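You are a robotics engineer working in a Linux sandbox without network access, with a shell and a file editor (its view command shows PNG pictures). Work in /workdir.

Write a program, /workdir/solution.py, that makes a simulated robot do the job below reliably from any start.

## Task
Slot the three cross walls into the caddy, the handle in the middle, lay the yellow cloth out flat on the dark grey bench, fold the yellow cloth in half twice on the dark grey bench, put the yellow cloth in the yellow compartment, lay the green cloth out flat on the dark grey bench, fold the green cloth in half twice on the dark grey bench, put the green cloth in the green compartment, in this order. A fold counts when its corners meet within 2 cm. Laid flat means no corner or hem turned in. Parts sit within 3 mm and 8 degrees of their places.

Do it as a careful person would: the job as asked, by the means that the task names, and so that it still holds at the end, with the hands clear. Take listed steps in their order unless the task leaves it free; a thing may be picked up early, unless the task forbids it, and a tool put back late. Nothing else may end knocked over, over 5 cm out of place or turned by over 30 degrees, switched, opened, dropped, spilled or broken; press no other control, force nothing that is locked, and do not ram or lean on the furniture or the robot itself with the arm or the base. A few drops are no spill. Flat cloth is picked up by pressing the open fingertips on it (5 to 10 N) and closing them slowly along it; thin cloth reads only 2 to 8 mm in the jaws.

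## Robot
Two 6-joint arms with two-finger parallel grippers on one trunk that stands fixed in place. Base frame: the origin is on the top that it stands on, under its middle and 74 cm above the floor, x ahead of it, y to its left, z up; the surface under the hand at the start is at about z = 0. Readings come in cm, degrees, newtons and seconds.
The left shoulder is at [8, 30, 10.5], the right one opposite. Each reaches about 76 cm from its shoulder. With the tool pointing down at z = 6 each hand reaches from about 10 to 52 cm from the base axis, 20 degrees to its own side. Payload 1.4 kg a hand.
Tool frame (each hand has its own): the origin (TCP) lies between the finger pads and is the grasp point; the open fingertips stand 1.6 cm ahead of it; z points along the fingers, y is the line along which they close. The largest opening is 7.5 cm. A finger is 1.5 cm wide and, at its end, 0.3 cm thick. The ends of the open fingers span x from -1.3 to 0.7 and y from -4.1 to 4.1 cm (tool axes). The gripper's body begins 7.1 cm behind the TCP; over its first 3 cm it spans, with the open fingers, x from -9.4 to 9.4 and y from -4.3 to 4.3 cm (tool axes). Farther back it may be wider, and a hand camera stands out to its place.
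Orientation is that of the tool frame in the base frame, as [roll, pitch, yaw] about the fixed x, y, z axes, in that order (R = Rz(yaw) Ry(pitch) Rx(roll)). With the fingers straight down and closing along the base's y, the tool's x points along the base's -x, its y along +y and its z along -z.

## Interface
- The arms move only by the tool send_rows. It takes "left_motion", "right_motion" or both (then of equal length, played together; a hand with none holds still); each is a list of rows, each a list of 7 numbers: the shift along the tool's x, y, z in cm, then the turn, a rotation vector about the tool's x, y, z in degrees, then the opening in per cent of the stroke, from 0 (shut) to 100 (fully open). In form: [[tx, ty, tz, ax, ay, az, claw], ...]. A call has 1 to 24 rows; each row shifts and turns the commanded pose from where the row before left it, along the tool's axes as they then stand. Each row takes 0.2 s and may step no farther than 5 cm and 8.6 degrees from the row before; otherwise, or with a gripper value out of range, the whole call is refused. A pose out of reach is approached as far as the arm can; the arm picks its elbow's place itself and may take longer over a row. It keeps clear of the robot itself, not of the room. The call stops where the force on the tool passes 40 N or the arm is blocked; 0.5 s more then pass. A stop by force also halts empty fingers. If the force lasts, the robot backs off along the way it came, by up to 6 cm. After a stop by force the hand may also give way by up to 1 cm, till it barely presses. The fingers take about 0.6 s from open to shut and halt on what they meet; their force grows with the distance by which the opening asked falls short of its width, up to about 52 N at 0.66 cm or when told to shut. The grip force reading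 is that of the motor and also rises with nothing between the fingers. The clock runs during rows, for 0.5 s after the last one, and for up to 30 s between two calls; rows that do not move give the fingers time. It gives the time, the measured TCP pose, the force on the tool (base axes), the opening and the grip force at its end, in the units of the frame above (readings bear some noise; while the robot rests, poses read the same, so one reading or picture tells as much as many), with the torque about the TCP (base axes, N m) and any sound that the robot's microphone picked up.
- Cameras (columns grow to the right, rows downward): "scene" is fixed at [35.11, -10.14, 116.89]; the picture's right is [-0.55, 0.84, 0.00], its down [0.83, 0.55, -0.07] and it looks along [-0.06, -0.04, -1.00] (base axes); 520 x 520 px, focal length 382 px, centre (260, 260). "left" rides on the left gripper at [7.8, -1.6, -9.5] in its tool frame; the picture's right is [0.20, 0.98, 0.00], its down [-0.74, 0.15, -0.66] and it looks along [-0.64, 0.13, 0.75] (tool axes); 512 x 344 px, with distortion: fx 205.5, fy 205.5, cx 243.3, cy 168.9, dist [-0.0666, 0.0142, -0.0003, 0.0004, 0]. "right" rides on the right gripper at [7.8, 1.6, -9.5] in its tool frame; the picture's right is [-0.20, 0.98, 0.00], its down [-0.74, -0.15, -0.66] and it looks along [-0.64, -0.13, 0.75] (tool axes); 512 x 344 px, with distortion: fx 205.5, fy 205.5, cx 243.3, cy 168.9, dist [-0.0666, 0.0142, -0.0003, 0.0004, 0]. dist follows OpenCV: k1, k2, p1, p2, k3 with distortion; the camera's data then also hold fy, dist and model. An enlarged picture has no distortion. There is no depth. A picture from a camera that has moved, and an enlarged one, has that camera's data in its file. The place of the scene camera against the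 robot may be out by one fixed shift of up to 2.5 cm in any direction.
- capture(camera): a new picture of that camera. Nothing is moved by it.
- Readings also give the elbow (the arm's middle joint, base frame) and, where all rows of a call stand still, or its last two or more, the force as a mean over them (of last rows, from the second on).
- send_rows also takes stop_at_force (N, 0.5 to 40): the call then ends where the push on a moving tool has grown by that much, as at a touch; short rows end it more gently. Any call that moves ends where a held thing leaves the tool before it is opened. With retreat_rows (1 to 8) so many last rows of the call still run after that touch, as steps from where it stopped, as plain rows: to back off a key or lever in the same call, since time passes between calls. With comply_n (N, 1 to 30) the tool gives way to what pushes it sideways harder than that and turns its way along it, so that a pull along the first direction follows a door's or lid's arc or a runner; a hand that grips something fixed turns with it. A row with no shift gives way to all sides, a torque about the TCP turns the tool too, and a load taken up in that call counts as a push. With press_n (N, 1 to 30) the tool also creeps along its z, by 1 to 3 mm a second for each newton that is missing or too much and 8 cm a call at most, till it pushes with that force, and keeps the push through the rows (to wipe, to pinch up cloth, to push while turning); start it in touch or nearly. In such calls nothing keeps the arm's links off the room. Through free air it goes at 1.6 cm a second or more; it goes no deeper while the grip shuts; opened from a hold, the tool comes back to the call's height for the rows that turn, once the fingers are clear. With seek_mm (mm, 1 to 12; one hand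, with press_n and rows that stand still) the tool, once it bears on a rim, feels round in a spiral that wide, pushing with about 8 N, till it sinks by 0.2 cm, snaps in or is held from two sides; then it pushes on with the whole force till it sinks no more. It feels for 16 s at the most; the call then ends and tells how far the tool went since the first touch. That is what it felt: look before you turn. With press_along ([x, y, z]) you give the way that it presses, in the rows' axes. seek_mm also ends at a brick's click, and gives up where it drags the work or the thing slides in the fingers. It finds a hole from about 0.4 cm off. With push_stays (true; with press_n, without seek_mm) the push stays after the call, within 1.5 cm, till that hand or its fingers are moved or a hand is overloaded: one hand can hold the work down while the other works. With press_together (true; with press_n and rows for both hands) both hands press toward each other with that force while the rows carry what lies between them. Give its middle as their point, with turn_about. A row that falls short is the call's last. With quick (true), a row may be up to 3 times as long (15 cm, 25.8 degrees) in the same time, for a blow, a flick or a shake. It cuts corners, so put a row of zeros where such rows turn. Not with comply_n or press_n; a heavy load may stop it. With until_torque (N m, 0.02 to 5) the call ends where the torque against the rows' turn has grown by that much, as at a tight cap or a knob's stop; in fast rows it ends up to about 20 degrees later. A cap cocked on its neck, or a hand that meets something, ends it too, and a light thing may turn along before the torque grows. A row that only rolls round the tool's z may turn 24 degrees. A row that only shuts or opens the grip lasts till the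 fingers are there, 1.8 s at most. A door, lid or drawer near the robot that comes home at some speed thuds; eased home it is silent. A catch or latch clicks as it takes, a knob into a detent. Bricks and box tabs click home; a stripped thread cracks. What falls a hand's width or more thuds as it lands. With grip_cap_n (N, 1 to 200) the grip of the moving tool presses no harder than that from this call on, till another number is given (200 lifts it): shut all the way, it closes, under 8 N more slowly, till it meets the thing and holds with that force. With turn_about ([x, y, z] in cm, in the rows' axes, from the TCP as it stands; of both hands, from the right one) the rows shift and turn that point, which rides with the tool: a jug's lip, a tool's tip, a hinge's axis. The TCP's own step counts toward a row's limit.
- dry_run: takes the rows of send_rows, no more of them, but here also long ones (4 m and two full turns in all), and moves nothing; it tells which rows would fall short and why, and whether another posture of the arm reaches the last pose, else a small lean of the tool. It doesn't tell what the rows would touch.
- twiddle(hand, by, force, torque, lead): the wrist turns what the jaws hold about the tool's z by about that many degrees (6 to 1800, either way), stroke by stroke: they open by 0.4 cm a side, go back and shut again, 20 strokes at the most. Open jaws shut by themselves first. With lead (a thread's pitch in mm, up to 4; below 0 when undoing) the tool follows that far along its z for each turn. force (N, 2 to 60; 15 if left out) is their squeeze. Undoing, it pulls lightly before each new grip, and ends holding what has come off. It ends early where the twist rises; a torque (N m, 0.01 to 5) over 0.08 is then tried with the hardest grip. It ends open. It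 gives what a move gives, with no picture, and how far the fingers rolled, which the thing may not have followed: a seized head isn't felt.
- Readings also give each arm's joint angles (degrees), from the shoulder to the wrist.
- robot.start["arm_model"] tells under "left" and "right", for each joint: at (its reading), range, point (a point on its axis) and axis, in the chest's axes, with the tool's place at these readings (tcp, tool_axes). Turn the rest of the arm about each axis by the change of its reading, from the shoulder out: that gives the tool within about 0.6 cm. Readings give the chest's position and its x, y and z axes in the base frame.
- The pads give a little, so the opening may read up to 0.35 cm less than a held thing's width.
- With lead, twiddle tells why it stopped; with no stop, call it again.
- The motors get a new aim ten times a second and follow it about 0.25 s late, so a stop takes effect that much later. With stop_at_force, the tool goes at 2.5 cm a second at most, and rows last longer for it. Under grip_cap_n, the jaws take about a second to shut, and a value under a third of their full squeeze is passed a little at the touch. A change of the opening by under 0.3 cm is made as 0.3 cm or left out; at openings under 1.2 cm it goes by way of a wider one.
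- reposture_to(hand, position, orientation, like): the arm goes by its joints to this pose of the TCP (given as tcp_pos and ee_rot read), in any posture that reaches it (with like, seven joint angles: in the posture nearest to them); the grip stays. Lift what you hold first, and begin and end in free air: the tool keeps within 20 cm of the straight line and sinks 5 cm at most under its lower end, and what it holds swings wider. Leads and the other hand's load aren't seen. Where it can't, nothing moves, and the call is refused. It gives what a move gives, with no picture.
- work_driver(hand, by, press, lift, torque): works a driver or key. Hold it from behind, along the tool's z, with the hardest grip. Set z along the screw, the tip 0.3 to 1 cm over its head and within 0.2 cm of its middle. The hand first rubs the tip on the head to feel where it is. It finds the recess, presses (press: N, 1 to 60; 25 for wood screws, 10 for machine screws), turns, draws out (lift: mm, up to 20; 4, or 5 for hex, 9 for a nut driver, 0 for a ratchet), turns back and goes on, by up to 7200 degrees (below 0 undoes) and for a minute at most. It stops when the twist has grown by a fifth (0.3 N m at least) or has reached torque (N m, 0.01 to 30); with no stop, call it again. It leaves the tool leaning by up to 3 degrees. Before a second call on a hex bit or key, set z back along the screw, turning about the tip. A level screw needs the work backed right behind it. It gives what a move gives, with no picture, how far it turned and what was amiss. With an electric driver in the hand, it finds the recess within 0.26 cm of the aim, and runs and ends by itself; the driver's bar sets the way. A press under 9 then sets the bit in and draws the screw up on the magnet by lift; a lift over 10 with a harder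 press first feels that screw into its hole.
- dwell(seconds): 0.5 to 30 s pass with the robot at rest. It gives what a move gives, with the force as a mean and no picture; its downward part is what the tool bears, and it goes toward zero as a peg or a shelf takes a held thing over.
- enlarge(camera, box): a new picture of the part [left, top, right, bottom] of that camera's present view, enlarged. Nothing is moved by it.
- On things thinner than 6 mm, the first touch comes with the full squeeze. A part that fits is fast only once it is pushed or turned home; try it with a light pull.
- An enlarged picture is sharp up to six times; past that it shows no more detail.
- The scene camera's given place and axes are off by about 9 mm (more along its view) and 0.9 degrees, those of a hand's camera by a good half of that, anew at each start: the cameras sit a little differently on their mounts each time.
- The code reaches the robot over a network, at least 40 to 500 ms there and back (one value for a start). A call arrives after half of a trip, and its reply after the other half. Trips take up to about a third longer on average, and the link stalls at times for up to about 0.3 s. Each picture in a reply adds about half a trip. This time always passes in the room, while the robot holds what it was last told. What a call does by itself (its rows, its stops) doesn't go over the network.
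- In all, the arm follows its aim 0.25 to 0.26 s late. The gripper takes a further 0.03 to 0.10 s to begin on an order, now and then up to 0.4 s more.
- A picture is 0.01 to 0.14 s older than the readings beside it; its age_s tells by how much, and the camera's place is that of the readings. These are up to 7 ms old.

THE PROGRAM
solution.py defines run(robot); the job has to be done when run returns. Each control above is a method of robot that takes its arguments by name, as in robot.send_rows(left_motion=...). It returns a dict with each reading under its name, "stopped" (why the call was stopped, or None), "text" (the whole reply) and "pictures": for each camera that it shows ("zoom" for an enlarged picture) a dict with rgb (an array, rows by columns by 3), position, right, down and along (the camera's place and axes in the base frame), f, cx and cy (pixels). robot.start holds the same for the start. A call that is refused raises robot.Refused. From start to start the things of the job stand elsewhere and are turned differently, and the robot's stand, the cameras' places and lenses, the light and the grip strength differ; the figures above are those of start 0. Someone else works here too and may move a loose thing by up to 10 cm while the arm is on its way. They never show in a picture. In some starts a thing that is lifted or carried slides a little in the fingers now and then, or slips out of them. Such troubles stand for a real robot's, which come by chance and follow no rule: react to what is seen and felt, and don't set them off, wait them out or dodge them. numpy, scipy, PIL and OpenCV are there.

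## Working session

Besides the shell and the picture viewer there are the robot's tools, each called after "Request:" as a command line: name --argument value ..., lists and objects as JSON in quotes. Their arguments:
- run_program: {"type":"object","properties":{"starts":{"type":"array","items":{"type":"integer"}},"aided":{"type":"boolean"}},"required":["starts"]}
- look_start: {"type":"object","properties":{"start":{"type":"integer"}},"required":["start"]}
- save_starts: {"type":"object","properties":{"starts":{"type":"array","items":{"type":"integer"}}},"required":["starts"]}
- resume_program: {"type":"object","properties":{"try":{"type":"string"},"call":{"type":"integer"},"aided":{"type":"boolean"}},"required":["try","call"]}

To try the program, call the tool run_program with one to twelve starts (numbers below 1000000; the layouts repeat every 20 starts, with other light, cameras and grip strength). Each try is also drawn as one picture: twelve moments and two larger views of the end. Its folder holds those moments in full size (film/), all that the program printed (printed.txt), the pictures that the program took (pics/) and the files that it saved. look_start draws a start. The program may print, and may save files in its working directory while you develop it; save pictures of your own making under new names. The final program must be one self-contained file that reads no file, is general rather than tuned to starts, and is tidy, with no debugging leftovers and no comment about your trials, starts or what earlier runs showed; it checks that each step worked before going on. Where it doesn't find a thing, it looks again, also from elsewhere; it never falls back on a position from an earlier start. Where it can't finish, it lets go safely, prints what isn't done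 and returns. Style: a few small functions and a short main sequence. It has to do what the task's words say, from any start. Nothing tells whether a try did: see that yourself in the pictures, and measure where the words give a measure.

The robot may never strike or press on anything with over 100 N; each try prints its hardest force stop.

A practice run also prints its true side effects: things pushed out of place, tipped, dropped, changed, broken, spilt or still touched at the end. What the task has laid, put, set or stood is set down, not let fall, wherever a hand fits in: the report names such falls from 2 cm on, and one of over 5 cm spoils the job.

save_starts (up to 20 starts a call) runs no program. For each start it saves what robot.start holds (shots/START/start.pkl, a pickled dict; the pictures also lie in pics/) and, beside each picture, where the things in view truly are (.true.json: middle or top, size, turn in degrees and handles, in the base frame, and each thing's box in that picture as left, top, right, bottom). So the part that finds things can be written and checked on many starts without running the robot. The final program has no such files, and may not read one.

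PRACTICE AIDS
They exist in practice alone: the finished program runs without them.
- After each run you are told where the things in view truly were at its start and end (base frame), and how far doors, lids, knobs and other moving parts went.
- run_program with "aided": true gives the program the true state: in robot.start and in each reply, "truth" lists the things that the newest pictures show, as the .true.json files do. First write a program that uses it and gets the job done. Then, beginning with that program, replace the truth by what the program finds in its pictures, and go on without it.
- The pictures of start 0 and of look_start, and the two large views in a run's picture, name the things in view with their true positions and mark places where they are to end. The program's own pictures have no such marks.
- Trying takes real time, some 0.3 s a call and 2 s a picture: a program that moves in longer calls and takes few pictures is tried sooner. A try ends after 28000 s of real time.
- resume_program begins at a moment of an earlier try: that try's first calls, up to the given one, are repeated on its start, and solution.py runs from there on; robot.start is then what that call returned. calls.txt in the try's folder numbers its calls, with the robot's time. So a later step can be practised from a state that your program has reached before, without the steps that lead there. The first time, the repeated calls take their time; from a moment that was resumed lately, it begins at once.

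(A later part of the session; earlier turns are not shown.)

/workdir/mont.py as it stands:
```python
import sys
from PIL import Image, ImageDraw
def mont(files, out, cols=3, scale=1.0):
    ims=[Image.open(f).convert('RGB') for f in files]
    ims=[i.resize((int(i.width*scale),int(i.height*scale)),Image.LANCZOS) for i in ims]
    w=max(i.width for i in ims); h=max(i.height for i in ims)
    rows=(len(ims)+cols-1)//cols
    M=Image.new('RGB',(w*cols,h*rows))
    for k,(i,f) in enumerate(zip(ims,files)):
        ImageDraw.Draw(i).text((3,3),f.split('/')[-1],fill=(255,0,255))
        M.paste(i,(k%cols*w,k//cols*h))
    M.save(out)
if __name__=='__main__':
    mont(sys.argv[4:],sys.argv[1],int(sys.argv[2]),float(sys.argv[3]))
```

Request:
resume_program --try "072_start85" --call 437 --aided true

```text
start 85: the program ran to its end; ended at 840 s after 30 calls; force stops 0; side effects: green cloth is still touched; picture: runs/077_start85/film.png
truly, at the start (base frame, cm): end wall middle [32.7, -21.4, 2.3], turned -143.0 degrees; handle wall middle [30.7, -18.9, 3.6], turned -143.0 degrees; end wall middle [28.8, -16.3, 2.3], turned -143.0 degrees; yellow cloth middle [34.2, -58.8, 0.0], its own corners [[49.8, -72.3, 0.1], [47.8, -44.3, 0.1], [19.5, -45.8, 0.1], [21.5, -73.8, 0.1]], 100% lying open; yellow compartment top [35.4, 5.5, 0.5], turned 90.0 degrees; green cloth middle [7.6, -63.2, 0.1], its own corners [[24.2, -75.3, 0.1], [19.9, -47.5, 0.2], [-8.2, -51.5, 0.1], [-3.8, -79.3, 0.1]], 100% lying open; green compartment top [16.6, 5.5, 0.5], turned 90.0 degrees; wall rest middle [30.7, -18.9, 0.8], turned 127.0 degrees; cloth caddy middle [26.0, 5.5, 2.0], turned 90.0 degrees
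truly, at the end (base frame, cm): end wall middle [44.7, 5.5, 2.3], turned -90.0 degrees; handle wall middle [25.9, 5.5, 3.6], turned -90.0 degrees; end wall middle [7.1, 5.5, 2.3], turned -90.0 degrees; yellow cloth middle [36.6, 7.0, 1.2], its own corners [[41.1, 13.0, 1.3], [42.1, 14.5, 0.6], [41.5, 13.7, 2.4], [40.4, 11.1, 0.6]], 27% lying open; yellow compartment top [35.3, 5.5, 0.5], turned 90.0 degrees; green cloth middle [32.3, -17.4, 0.3], its own corners [[18.9, -25.4, 0.2], [44.9, -22.2, 1.4], [44.6, -21.6, 0.1], [19.1, -24.5, 0.1]], 49% lying open; green compartment top [16.5, 5.5, 0.5], turned 90.0 degrees; cloth caddy middle [25.9, 5.5, 2.0], turned 90.0 degrees
```

Request:
resume_program --try "072_start85" --call 437 --aided true

```text
start 85: the program ran to its end; ended at 838 s after 28 calls; force stops 0; side effects: green cloth is still touched; picture: runs/078_start85/film.png
truly, at the start (base frame, cm): end wall middle [32.7, -21.4, 2.3], turned -143.0 degrees; handle wall middle [30.7, -18.9, 3.6], turned -143.0 degrees; end wall middle [28.8, -16.3, 2.3], turned -143.0 degrees; yellow cloth middle [34.2, -58.8, 0.0], its own corners [[49.8, -72.3, 0.1], [47.8, -44.3, 0.1], [19.5, -45.8, 0.1], [21.5, -73.8, 0.1]], 100% lying open; yellow compartment top [35.4, 5.5, 0.5], turned 90.0 degrees; green cloth middle [7.6, -63.2, 0.1], its own corners [[24.2, -75.3, 0.1], [19.9, -47.5, 0.2], [-8.2, -51.5, 0.1], [-3.8, -79.3, 0.1]], 100% lying open; green compartment top [16.6, 5.5, 0.5], turned 90.0 degrees; wall rest middle [30.7, -18.9, 0.8], turned 127.0 degrees; cloth caddy middle [26.0, 5.5, 2.0], turned 90.0 degrees
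truly, at the end (base frame, cm): end wall middle [44.7, 5.5, 2.3], turned -90.0 degrees; handle wall middle [25.9, 5.5, 3.6], turned -90.0 degrees; end wall middle [7.1, 5.5, 2.3], turned -90.0 degrees; yellow cloth middle [36.6, 7.0, 1.2], its own corners [[41.1, 13.0, 1.3], [42.1, 14.5, 0.6], [41.5, 13.7, 2.4], [40.4, 11.1, 0.6]], 27% lying open; yellow compartment top [35.3, 5.5, 0.5], turned 90.0 degrees; green cloth middle [32.4, -17.4, 0.3], its own corners [[18.8, -25.3, 0.1], [45.3, -22.1, 0.9], [45.3, -21.7, 0.8], [19.1, -24.5, 0.1]], 49% lying open; green compartment top [16.5, 5.5, 0.5], turned 90.0 degrees; cloth caddy middle [25.9, 5.5, 2.0], turned 90.0 degrees
```

```bash
cd /workdir; for r in 077 078; do grep -vE "level|see |touch" runs/${r}_start85/log.txt | cut -c1-200 | sed -e 's/t=[0-9.]* c=[0-9]* real=[0-9]*//' -e 's/ d \[[^]]*\]//'; done
```

```text
PAR 1 {'pin': 0, 'how': 'steps', 'last': 0.4}
   hem [ 0.24 -0.26] hidden False held True
   before   w [3.01 4.92] P [-13.5  -7.2   0.1] [14.5 -7.1  0.2] [14.3 -6.7  0.1] [-13.1  -6.4   0.1]
  w1.3 r  tip=[ 42.58 -19.46  -0.05] d=[0.13 0.09 0.  ] dR=[ 0.3 -0.5 -0.1] F=[4.3 1.5 9.7] w=1.12
   w1.3     w [3.01 1.12] P [-13.4  -7.2   0.1] [14.  -5.7  0.6] [14.3 -5.8  0.1] [-13.   -6.5   0.1]
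  w0.95 r  tip=[ 42.33 -19.48  -0.  ] d=[0.06 0.08 0.04] dR=[ 0.3 -0.3 -0.2] F=[ 5.3  1.  10.9] w=0.7
   w0.95    w [3.01 0.7 ] P [-13.2  -7.3   0.2] [13.6 -6.   0.8] [13.7 -6.2  0.3] [-12.9  -6.5   0.1]
  w0.6 r  tip=[ 42.26 -19.52  -0.02] d=[0.16 0.05 0.03] dR=[ 0.4 -0.7 -0.3] F=[ 3.7  1.  10.3] w=0.65
   w0.6     w [3.01 0.65] P [-13.2  -7.3   0.2] [13.3 -6.1  0.7] [13.5 -5.8  0.6] [-13.   -6.5   0.1]
  w0.25 r  tip=[ 42.2  -19.5   -0.03] d=[0.2  0.07 0.02] dR=[ 0.5 -0.8 -0.3] F=[ 2.6  0.9 10.1] w=0.43
   w0.25    w [3.01 0.43] P [-13.2  -7.3   0.2] [13.  -6.2  1.1] [13.1 -5.4  0.4] [-13.   -6.5   0.1]
  w0 r  tip=[ 42.18 -19.52  -0.02] d=[0.17 0.06 0.03] dR=[ 0.4 -0.8 -0.3] F=[ 2.3  1.  10. ] w=0.3
   w0       w [3.01 0.3 ] P [-13.2  -7.3   0.2] [13.  -6.2  1.3] [12.8 -5.5  0.2] [-13.   -6.5   0.1]
   pinched  w [3.01 0.3 ] P [-13.2  -7.3   0.2] [13.  -6.2  1.4] [12.8 -5.6  0.1] [-13.   -6.5   0.1]
PAR 2 {'pin': 0, 'how': 'cap', 'cap': 3, 'last': 1}
   hem [ 0.24 -0.26] hidden False held True
   before   w [3.01 4.92] P [-13.5  -7.2   0.1] [14.5 -7.1  0.2] [14.3 -6.7  0.1] [-13.1  -6.4   0.1]
  w1.3 r  tip=[ 42.47 -19.48  -0.01] d=[0.01 0.06 0.03] dR=[ 0.2 -0.4 -0. ] F=[3.6 0.2 8.9] w=1.33
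   w1.3     w [3.01 1.33] P [-13.4  -7.2   0.1] [13.9 -5.8  0.9] [14.2 -5.9  0.1] [-13.   -6.5   0.1]
  capped r  tip=[ 42.33 -19.54  -0.03] d=[0.03 0.02 0.02] dR=[ 0.3 -0.5 -0.2] F=[1.6 0.1 9.5] w=0.32
   capped   w [3.01 0.32] P [-13.3  -7.2   0.1] [13.5 -6.1  0.9] [13.5 -5.9  0.8] [-13.   -6.5   0.1]
  more r  tip=[ 42.32 -19.52  -0.02] d=[0.02 0.03 0.02] dR=[ 0.2 -0.5 -0.2] F=[ 1.1 -1.   9. ] w=0.48
   more     w [3.01 0.48] P [-13.3  -7.2   0.1] [13.6 -6.   0.8] [13.7 -5.9  0.8] [-13.   -6.5   0.1]
  full r  tip=[ 42.3  -19.51  -0.01] d=[-0.    0.04  0.03] dR=[ 0.2 -0.4 -0.2] F=[ 3.7  0.7 10. ] w=0.32
   full     w [3.01 0.32] P [-13.3  -7.2   0.1] [13.4 -6.1  0.9] [13.4 -5.8  0.8] [-13.   -6.5   0.1]
   pinched  w [3.01 0.32] P [-13.3  -7.2   0.1] [13.4 -6.1  0.9] [13.4 -5.7  0.8] [-13.   -6.5   0.1]
```

```bash
cd /workdir; grep -E "== slot|sunk|released|half off|stuck|SHIFT" runs/074_start106/log.txt | cut -c1-220; echo; grep -h "sunk" runs/07[245]_*/log.txt | awk '{m=($2>$3)?$2:$3; print m, $0}' | sort -n | sed -e 's/ caddy.*//' | awk 'NR%12==1 || $1>0.25' | cut -c1-150
```

```text
== slot 0 place 0 grasp [0.  0.  3.7] lean 9
  stuck drift 0.08 true [-0.2 -0.2  2.5] yaw -1 tilt 6 z [1.9, 10.3] caddy [26.0, 5.5] 90.0
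  half off [0.44 0.01 1.05] [-0.44 -0.    1.05] true [ 0.  -0.4  1.1] yaw 0 tilt 0 z [1.5, 7.8] caddy [26.2, 5.5] 90.0
  sunk 0.26 0.09 [-0.38 -0.    0.17] true [-0.1 -0.3  0.5] yaw 0 tilt 3 z [0.5, 7.8] caddy [26.2, 5.5] 90.0
  released [-0.1 -0.3  0.5] yaw 0 tilt 3 z [0.5, 7.8] caddy [26.2, 5.5] 90.0
== slot 1 place -3.2 grasp [0.  0.  1.8] lean 27
  half off [0.06 0.01 0.85] [-0.06 -0.    0.62] true [-0.    0.    0.65] yaw 0 tilt 1 z [0.9, 4.9] caddy [26.0, 5.5] 90.0
  sunk 0.07 0.11 [-0.03  0.    0.09] true [-0.    0.    0.05] yaw 0 tilt 0 z [0.5, 4.0] caddy [26.0, 5.5] 90.0
  released [-0.    0.    0.05] yaw 0 tilt 0 z [0.5, 4.0] caddy [26.0, 5.5] 90.0
== slot -1 place 3.2 grasp [0.  0.  1.8] lean 0
  half off [0.18 0.01 1.03] [-0.18 -0.    1.02] true [ 0.   -0.4   0.95] yaw 0 tilt 1 z [1.3, 5.0] caddy [26.1, 5.5] 90.0
  sunk 1.01 0.29 [-0.19 -0.    0.65] true [ 0.   -0.3   0.55] yaw 0 tilt 3 z [0.5, 5.1] caddy [26.1, 5.5] 90.0
  sunk 0.02 0.27 [ 0.33 -0.    0.15] true [0.   0.1  0.05] yaw 0 tilt 0 z [0.5, 4.0] caddy [26.1, 5.5] 90.0
  released [0.   0.1  0.05] yaw 0 tilt 0 z [0.5, 4.0] caddy [26.1, 5.5] 90.0
   SHIFT wall rest [ 26.8 -19.7  75. ] [-10.  -40.6 -90. ] call 137

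-0.05   sunk -0.09 -0.05 [-0.02 -0.   -0.07] true [0.  0.1 0. ] yaw 0 tilt 0 z [0.5, 6.7]
0.06   sunk -0.01 0.06 [ 0.07 -0.    0.02] true [0.  0.1 0. ] yaw 0 tilt 0 z [0.5, 6.7]
0.08   sunk 0.04 0.08 [ 0.13 -0.    0.06] true [0.   0.1  0.05] yaw 0 tilt 0 z [0.5, 4.0]
0.09   sunk 0.08 0.09 [0.18 0.   0.08] true [-0.    0.1   0.05] yaw 0 tilt 0 z [0.5, 4.0]
0.11   sunk 0.01 0.11 [-0.06  0.    0.06] true [ 0.  -0.1  0. ] yaw 0 tilt 0 z [0.5, 6.7]
0.12   sunk 0.02 0.12 [0.15 0.   0.07] true [0.   0.1  0.05] yaw 0 tilt 0 z [0.5, 4.0]
0.14   sunk -0.02 0.14 [0.05 0.   0.06] true [0.1  0.   0.05] yaw 0 tilt 0 z [0.5, 4.0]
0.17   sunk -0.03 0.17 [0.02 0.   0.07] true [ 0.   -0.2   0.05] yaw 0 tilt 0 z [0.5, 4.0]
0.24   sunk -0.05 0.24 [0.16 0.   0.09] true [0.   0.   0.05] yaw 0 tilt 0 z [0.5, 4.0]
0.26   sunk 0.26 0.09 [-0.38 -0.    0.17] true [-0.1 -0.3  0.5] yaw 0 tilt 3 z [0.5, 7.8]
0.27   sunk 0.02 0.27 [ 0.33 -0.    0.15] true [0.   0.1  0.05] yaw 0 tilt 0 z [0.5, 4.0]
0.29   sunk -0.05 0.29 [0.19 0.   0.12] true [0.   0.   0.05] yaw 0 tilt 0 z [0.5, 4.0]
0.30   sunk -0.22 0.30 [0.65 0.   0.03] true [0.  0.1 0. ] yaw 0 tilt 0 z [0.5, 6.7]
0.34   sunk -0.08 0.34 [0.21 0.   0.13] true [0.   0.   0.05] yaw 0 tilt 0 z [0.5, 4.0]
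0.37   sunk 0.01 0.37 [0.52 0.   0.19] true [0.   0.1  0.05] yaw 0 tilt 0 z [0.5, 4.0]
0.96   sunk 0.96 0.28 [0.02 0.01 0.62] true [ 0.  -0.3  0.5] yaw 0 tilt 3 z [0.5, 7.8]
0.98   sunk 0.98 0.36 [-0.11  0.    0.67] true [ 0.   -0.4   0.55] yaw 0 tilt 3 z [0.5, 5.1]
1.00   sunk 1.00 0.13 [-0.31 -0.    0.57] true [-0.   -0.2   0.55] yaw 0 tilt 3 z [0.5, 5.1]
1.01   sunk 1.01 0.09 [-0.52  0.    0.55] true [ 0.  -0.4  0.5] yaw 0 tilt 3 z [0.5, 7.8]
1.01   sunk 1.01 0.29 [-0.19 -0.    0.65] true [ 0.   -0.3   0.55] yaw 0 tilt 3 z [0.5, 5.1]
1.02   sunk 1.02 0.06 [-0.45  0.    0.54] true [ 0.  -0.3  0.5] yaw 0 tilt 3 z [0.5, 7.8]
1.04   sunk 1.04 0.06 [-0.33  0.    0.55] true [ 0.  -0.2  0.5] yaw 0 tilt 3 z [0.5, 7.8]
1.05   sunk 0.94 1.05 [ 0.72 -0.    0.99] true [-0.    0.1   0.05] yaw 0 tilt 0 z [0.5, 4.0]
1.11   sunk 1.01 1.11 [-0.29 -0.01  1.06] true [-0.   -0.23  0.05] yaw 0 tilt 0 z [0.5, 4.0]
1.14   sunk 0.10 1.14 [ 0.56 -0.01  0.62] true [0.   0.4  0.55] yaw 0 tilt 3 z [0.5, 5.1]
1.18   sunk 0.98 1.18 [-0.01 -0.    1.08] true [ 0.   -0.13  0.05] yaw 0 tilt 0 z [0.5, 4.0]
1.28   sunk 1.13 1.28 [-0.27 -0.    1.2 ] true [-0.1  -0.23  0.05] yaw 0 tilt 0 z [0.5, 4.0]
```

```bash
cd /workdir; grep -nE -B8 "sunk 0.26" runs/074_start106/log.txt | cut -c1-160; cat src/d_fit.py | sed -n 1,150p; ls runs/074_start106/k0[12]* | tr '\n' ' '
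```

```text
48-    tilt 3 share 0.33
49-   shares 0.51 0.51 0.33 moved [-0.22 -0.   -0.03] [-0.    0.04  0.02]
50-  half off [0.44 0.01 1.05] [-0.44 -0.    1.05] true [ 0.  -0.4  1.1] yaw 0 tilt 0 z [1.5, 7.8] caddy [26.2, 5.5] 90.0
51-   locate share 0.66 moved [0.13 0.06 0.25] [ 0.06 -0.23 -0.03]
52-    tilt 0 share 0.30
53-    tilt -3 share 0.32
54-    tilt 3 share 0.32
55-   shares 0.50 0.53 0.32 moved [-0.38 -0.   -0.23] [-0.    0.62 -0.02]
56:  sunk 0.26 0.09 [-0.38 -0.    0.17] true [-0.1 -0.3  0.5] yaw 0 tilt 3 z [0.5, 7.8] caddy [26.2, 5.5] 90.0


# ---------------------------------------------------------------- finding the plywood parts

BENCH, WOOD, LIT_WOOD, CUT, YELLOW, GREEN, HIDDEN = range(7)
COLOURS = np.array([[120, 117, 125], [140, 110, 55], [220, 180, 105], [62, 44, 38], [220, 178, 50], [85, 145, 85], [0, 0, 0.]])
CONTRAST = np.array([[.25, .25, .25], [1, -1, 0], [.5, .5, -1]]).T
PITCH = 18.8
SEEN = .17  # the share of its edges that a picture must show of a thing


class Body(Placed):
    """A thing made of boxes (x, y and z range, and what its x, y and z faces show)."""

    def __init__(self, boxes):
        self.boxes, (self.origin, self.axes) = boxes, ORIGIN
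        spans = np.sort(np.array([box[:3] for box in boxes], float))
        self.low, self.high, self.faces = spans[..., 0], spans[..., 1], np.array([box[3] for box in boxes])

    def point(self, *local):
        return self.origin + self.axes @ np.array(local, float)

    def corners(self):
        return np.array([self.point(*p) for p in itertools.product(*zip(self.low.min(0), self.high.max(0)))])

    def gap(self, point):
        local = (point - self.origin) @ self.axes
        return np.linalg.norm(local - np.clip(local, self.low, self.high), axis=1).min()

    def cast(self, origin, rays):
        """How far each ray goes to this body, and what it meets there."""
        start, rays = (origin - self.origin) @ self.axes, (rays @ self.axes)[:, None] + 1e-9
        a, b = (self.low - start) / rays, (self.high - start) / rays
        near = np.minimum(a, b)
        depth = np.where((near.max(-1) < np.maximum(a, b).min(-1)) & (near.max(-1) > 0), near.max(-1), np.inf)
        box, each = depth.argmin(1), np.arange(len(depth))
        return depth[each, box], self.faces[box, near[each, box].argmax(-1)]

    def edges(self, step):
        """Points along all box edges, and the edges' directions."""
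        points, ways = [], []
        for low, high in zip(self.low, self.high):
            for k in range(3):
                count = int(round((high[k] - low[k]) / step))
                spans = [(low[i], high[i]) if high[i] - low[i] > .05 else (high[i],) for i in range(3)]
                spans[k] = low[k] + (np.arange(count) + .5) / max(count, 1) * (high[k] - low[k])
                grid = np.stack(np.meshgrid(*spans), -1).reshape(-1, 3)
                points.append(grid)
                ways.append(np.tile(np.eye(3)[k], (len(grid), 1)))
        return self.origin + np.concatenate(points) @ self.axes.T, np.concatenate(ways) @ self.axes.T


UPRIGHT = (CUT, WOOD, CUT)
CADDY = Body([((-20.2, 20.2), (-9.2, 9.2), (0, .5), (CUT, WOOD, LIT_WOOD)),
              ((.35, 18.5), (-9.1, 9.1), (.5, .52), (YELLOW,) * 3), ((-18.5, -.35), (-9.1, 9.1), (.5, .52), (GREEN,) * 3)]
             + [(x, (side * 9.2, side * 9.7), z, UPRIGHT) for side in (-1, 1)
                for x, z in [((-20.2, 20.2), (0, 1.5))] + [((end * a, end * b), (1.5, 4)) for end in (-1, 1)
                                                           for a, b in ((.3, PITCH - .3), (PITCH + .3, 20.2))]])
END_WALL = Body([((-9.1, 9.1), (-.25, .25), (0, 1), UPRIGHT), ((-10.1, 10.1), (-.25, .25), (1, 3.5), UPRIGHT)])
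HANDLE_WALL = Body(END_WALL.boxes + [((-3.45, 3.45), (-.25, .25), (5.3, 6.2), (HIDDEN, WOOD, CUT)),
                                     ((-4.2, 4.2), (-.25, .25), (3.5, 4.4), (HIDDEN, WOOD, CUT))]
                   + [((side * 2.6, side * 3.7), (-.25, .25), (4.4, 5.3), (HIDDEN, WOOD, HIDDEN)) for side in (-1, 1)])
REST = Body([((-5.6, 5.6), (-4.3, 4.3), (0, .5), (CUT, CUT, WOOD))]
            + [((side * 4, side * 5.6), (-4.3, 4.3), (.5, 1.5), (WOOD, WOOD, WOOD)) for side in (-1, 1)])
PLACES = {-3.2: END_WALL, 0: HANDLE_WALL, 3.2: END_WALL}


def rest_with(places):
    """The rest with walls standing at these places across it."""
    return Body(REST.boxes + [(x, np.add(y, place), np.add(z, .5), faces)
                              for place in places for x, y, z, faces in PLACES[place].boxes])


def hand_of(arm):
    """The gripper, as something that hides what is behind it."""
    half = arm.width / 2
    return Body([((back, .9), (side * (half - .1), side * (half + thick)), z, (HIDDEN,) * 3) for side in (-1, 1)
                 for back, thick, z in ((-1.5, .9, (-2, .2)), (-2.2, 1.5, (-4.5, -2)), (-4, 2.6, (-9, -4.5)))]
                + [((-4.5, 1.5), (-5.5, 5.5), (-20, -8.5), (HIDDEN,) * 3)]).placed(*arm.pose)


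def outline(view, body, others, step):
    """The edge points of `body` that show: points, pixels, normals in the picture and the change of colour there."""
    points, ways = body.edges(step)
    pixels = view.pixels(points)
    along = view.pixels(points + .05 * ways) - pixels
    normals = along[:, ::-1] * [1, -1] / (np.linalg.norm(along, axis=1, keepdims=True) + 1e-9)
    depth = (points - view.origin) @ view.axes[:, 2]
    keep = view.holds(pixels, 3) & (depth > 2)
    points, pixels, normals, depth = points[keep], pixels[keep], normals[keep], depth[keep]
    seen, near = [], []
    for side in (-.3, .3):
        rays = view.rays(pixels + side * normals)
        ranges, faces = np.array([b.cast(view.origin, rays) for b in (body, *others)]).transpose(1, 0, 2)
        near.append(ranges.min(0))
        seen.append(np.where(np.isinf(near[-1]), BENCH, faces[ranges.argmin(0), np.arange(len(rays))]).astype(int))
    keep = (seen[0] != seen[1]) & (np.maximum(*seen) < HIDDEN) & (abs(np.minimum(*near) - depth) < .25)
    before, after = COLOURS[seen[0][keep]], COLOURS[seen[1][keep]]
    change = (after - before) @ CONTRAST / (before + after).mean(1, keepdims=True) * 2
    return points[keep], pixels[keep], normals[keep], change


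def edge_strength(view, pixels, normals, change, offsets, blur):
    """How well the picture shows each expected edge at each offset along its normal."""
    image = view.rgb.astype(np.float32)
    spots = (pixels[:, None] + offsets[:, None] * normals[:, None]).astype(np.float32)
    profiles = cv2.remap(cv2.GaussianBlur(image, (0, 0), .5), spots[..., 0], spots[..., 1], cv2.INTER_CUBIC,
                         borderMode=cv2.BORDER_REPLICATE)
    spacing = offsets[1] - offsets[0]
    light = ndimage.gaussian_filter1d(profiles.mean(-1), 6 * blur / spacing, axis=1) + 10
    slope = ndimage.gaussian_filter1d(profiles, blur / spacing, axis=1, order=1) @ CONTRAST / (light[..., None] * spacing)
    size = np.linalg.norm(change, axis=1)
    match = np.einsum('nlk,nk->nl', slope, change / size[:, None])
    match -= .5 * np.sqrt(np.maximum((slope ** 2).sum(-1) - match ** 2, 0))
    return np.tanh(np.maximum(match, 0) * 2.5 * (blur + 1) / size[:, None])


def freedoms(pivot, shifts=(), turns=()):
    """Ways in which a body may be off, one usual error each: rows of (turn in radians, shift of the base's origin)."""
    return np.array([np.r_[0, 0, 0, shift] for shift in shifts]
                    + [np.r_[np.radians(t), np.cross(pivot, np.radians(t))] for t in turns])


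def fit(view, body, ways, others=(), step=.6):
    """Move `body` in the given ways till its edges lie on those in the picture; gives it and the share found."""
    rng, amounts, spread = np.random.default_rng(0), np.zeros(len(ways)), np.eye(len(ways))
    for blur in (5, 2.5, 1.2, .8, .8):
        points, pixels, normals, change = outline(view, body, others, step * (2 if blur > 2 else 1))
        if len(points) < 12:
            return body, 0.
        motion = np.cross(ways[:, None, :3], points) + ways[:, None, 3:]
        slopes = ((view.pixels(points + .01 * motion) - pixels) * normals).sum(-1) / .01
        offsets = np.arange(-24, 24.1) * blur / 2
        strength, each = edge_strength(view, pixels, normals, change, offsets, blur), np.arange(len(points))
        move = np.zeros(len(ways))
        if blur > 1:
            wide = ndimage.gaussian_filter1d(strength, 1.5, axis=1)
            wide[:, [0, -1]] = 0
            spread = np.linalg.inv(np.eye(len(ways)) / 2 + slopes @ slopes.T / len(points) / (6 * blur) ** 2)
            for _ in range(10):
                tries = rng.multivariate_normal(move, spread, 500)
                score = wide[each, np.clip(np.rint(tries @ slopes * 2 / blur) + 24, 0, 48).astype(int)].mean(1)
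                elite = tries[np.argsort(-score + .003 * ((tries + amounts) ** 2).sum(1))[:40]]
                move, spread = elite.mean(0), .8 * np.cov(elite.T) + .2 * spread
        for width in (2 * blur, 1.3 * blur, blur):
            pull = strength ** 3 * np.exp(-.5 * ((offsets - (move @ slopes)[:, None]) / (2 * width)) ** 2)
            peak = np.clip(pull.argmax(1), 3, 45)[:, None] + np.arange(-3, 4)
            mass = strength[each[:, None], peak] ** 4 + 1e-12
            found = (mass * offsets[peak]).sum(1) / mass.sum(1)
            weight = np.minimum(strength[each, peak[:, 3]] * 2, 1) ** 2 / (1 + ((found - move @ slopes) / width) ** 2) ** 2
runs/074_start106/k010_37.jpg runs/074_start106/k011_40.jpg runs/074_start106/k012_40.jpg runs/074_start106/k013_49.jpg runs/074_start106/k014_49.jpg runs/074_start106/k015_50.jpg runs/074_start106/k016_54.jpg runs/074_start106/k017_55.jpg runs/074_start106/k018_55.jpg runs/074_start106/k019_58.jpg runs/074_start106/k020_58.jpg runs/074_start106/k021_60.jpg runs/074_start106/k022_61.jpg runs/074_start106/k023_61.jpg runs/074_start106/k024_64.jpg runs/074_start106/k025_71.jpg runs/074_start106/k026_72.jpg runs/074_start106/k027_76.jpg runs/074_start106/k028_76.jpg runs/074_start106/k029_77.jpg 
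```

```bash
cd /workdir; ls runs/074_start106/pics | sed -n 1,60p | grep zoom | grep png | tr '\n' ' '; python3 mont.py v/m.png 2 1.35 runs/074_start106/k02[0-3]*.jpg
```

```text
003_zoom.png 031_zoom.png 036_zoom.png 044_zoom.png 051_zoom.png 063_zoom.png 070_zoom.png 074_zoom.png 078_zoom.png 091_zoom.png 
```

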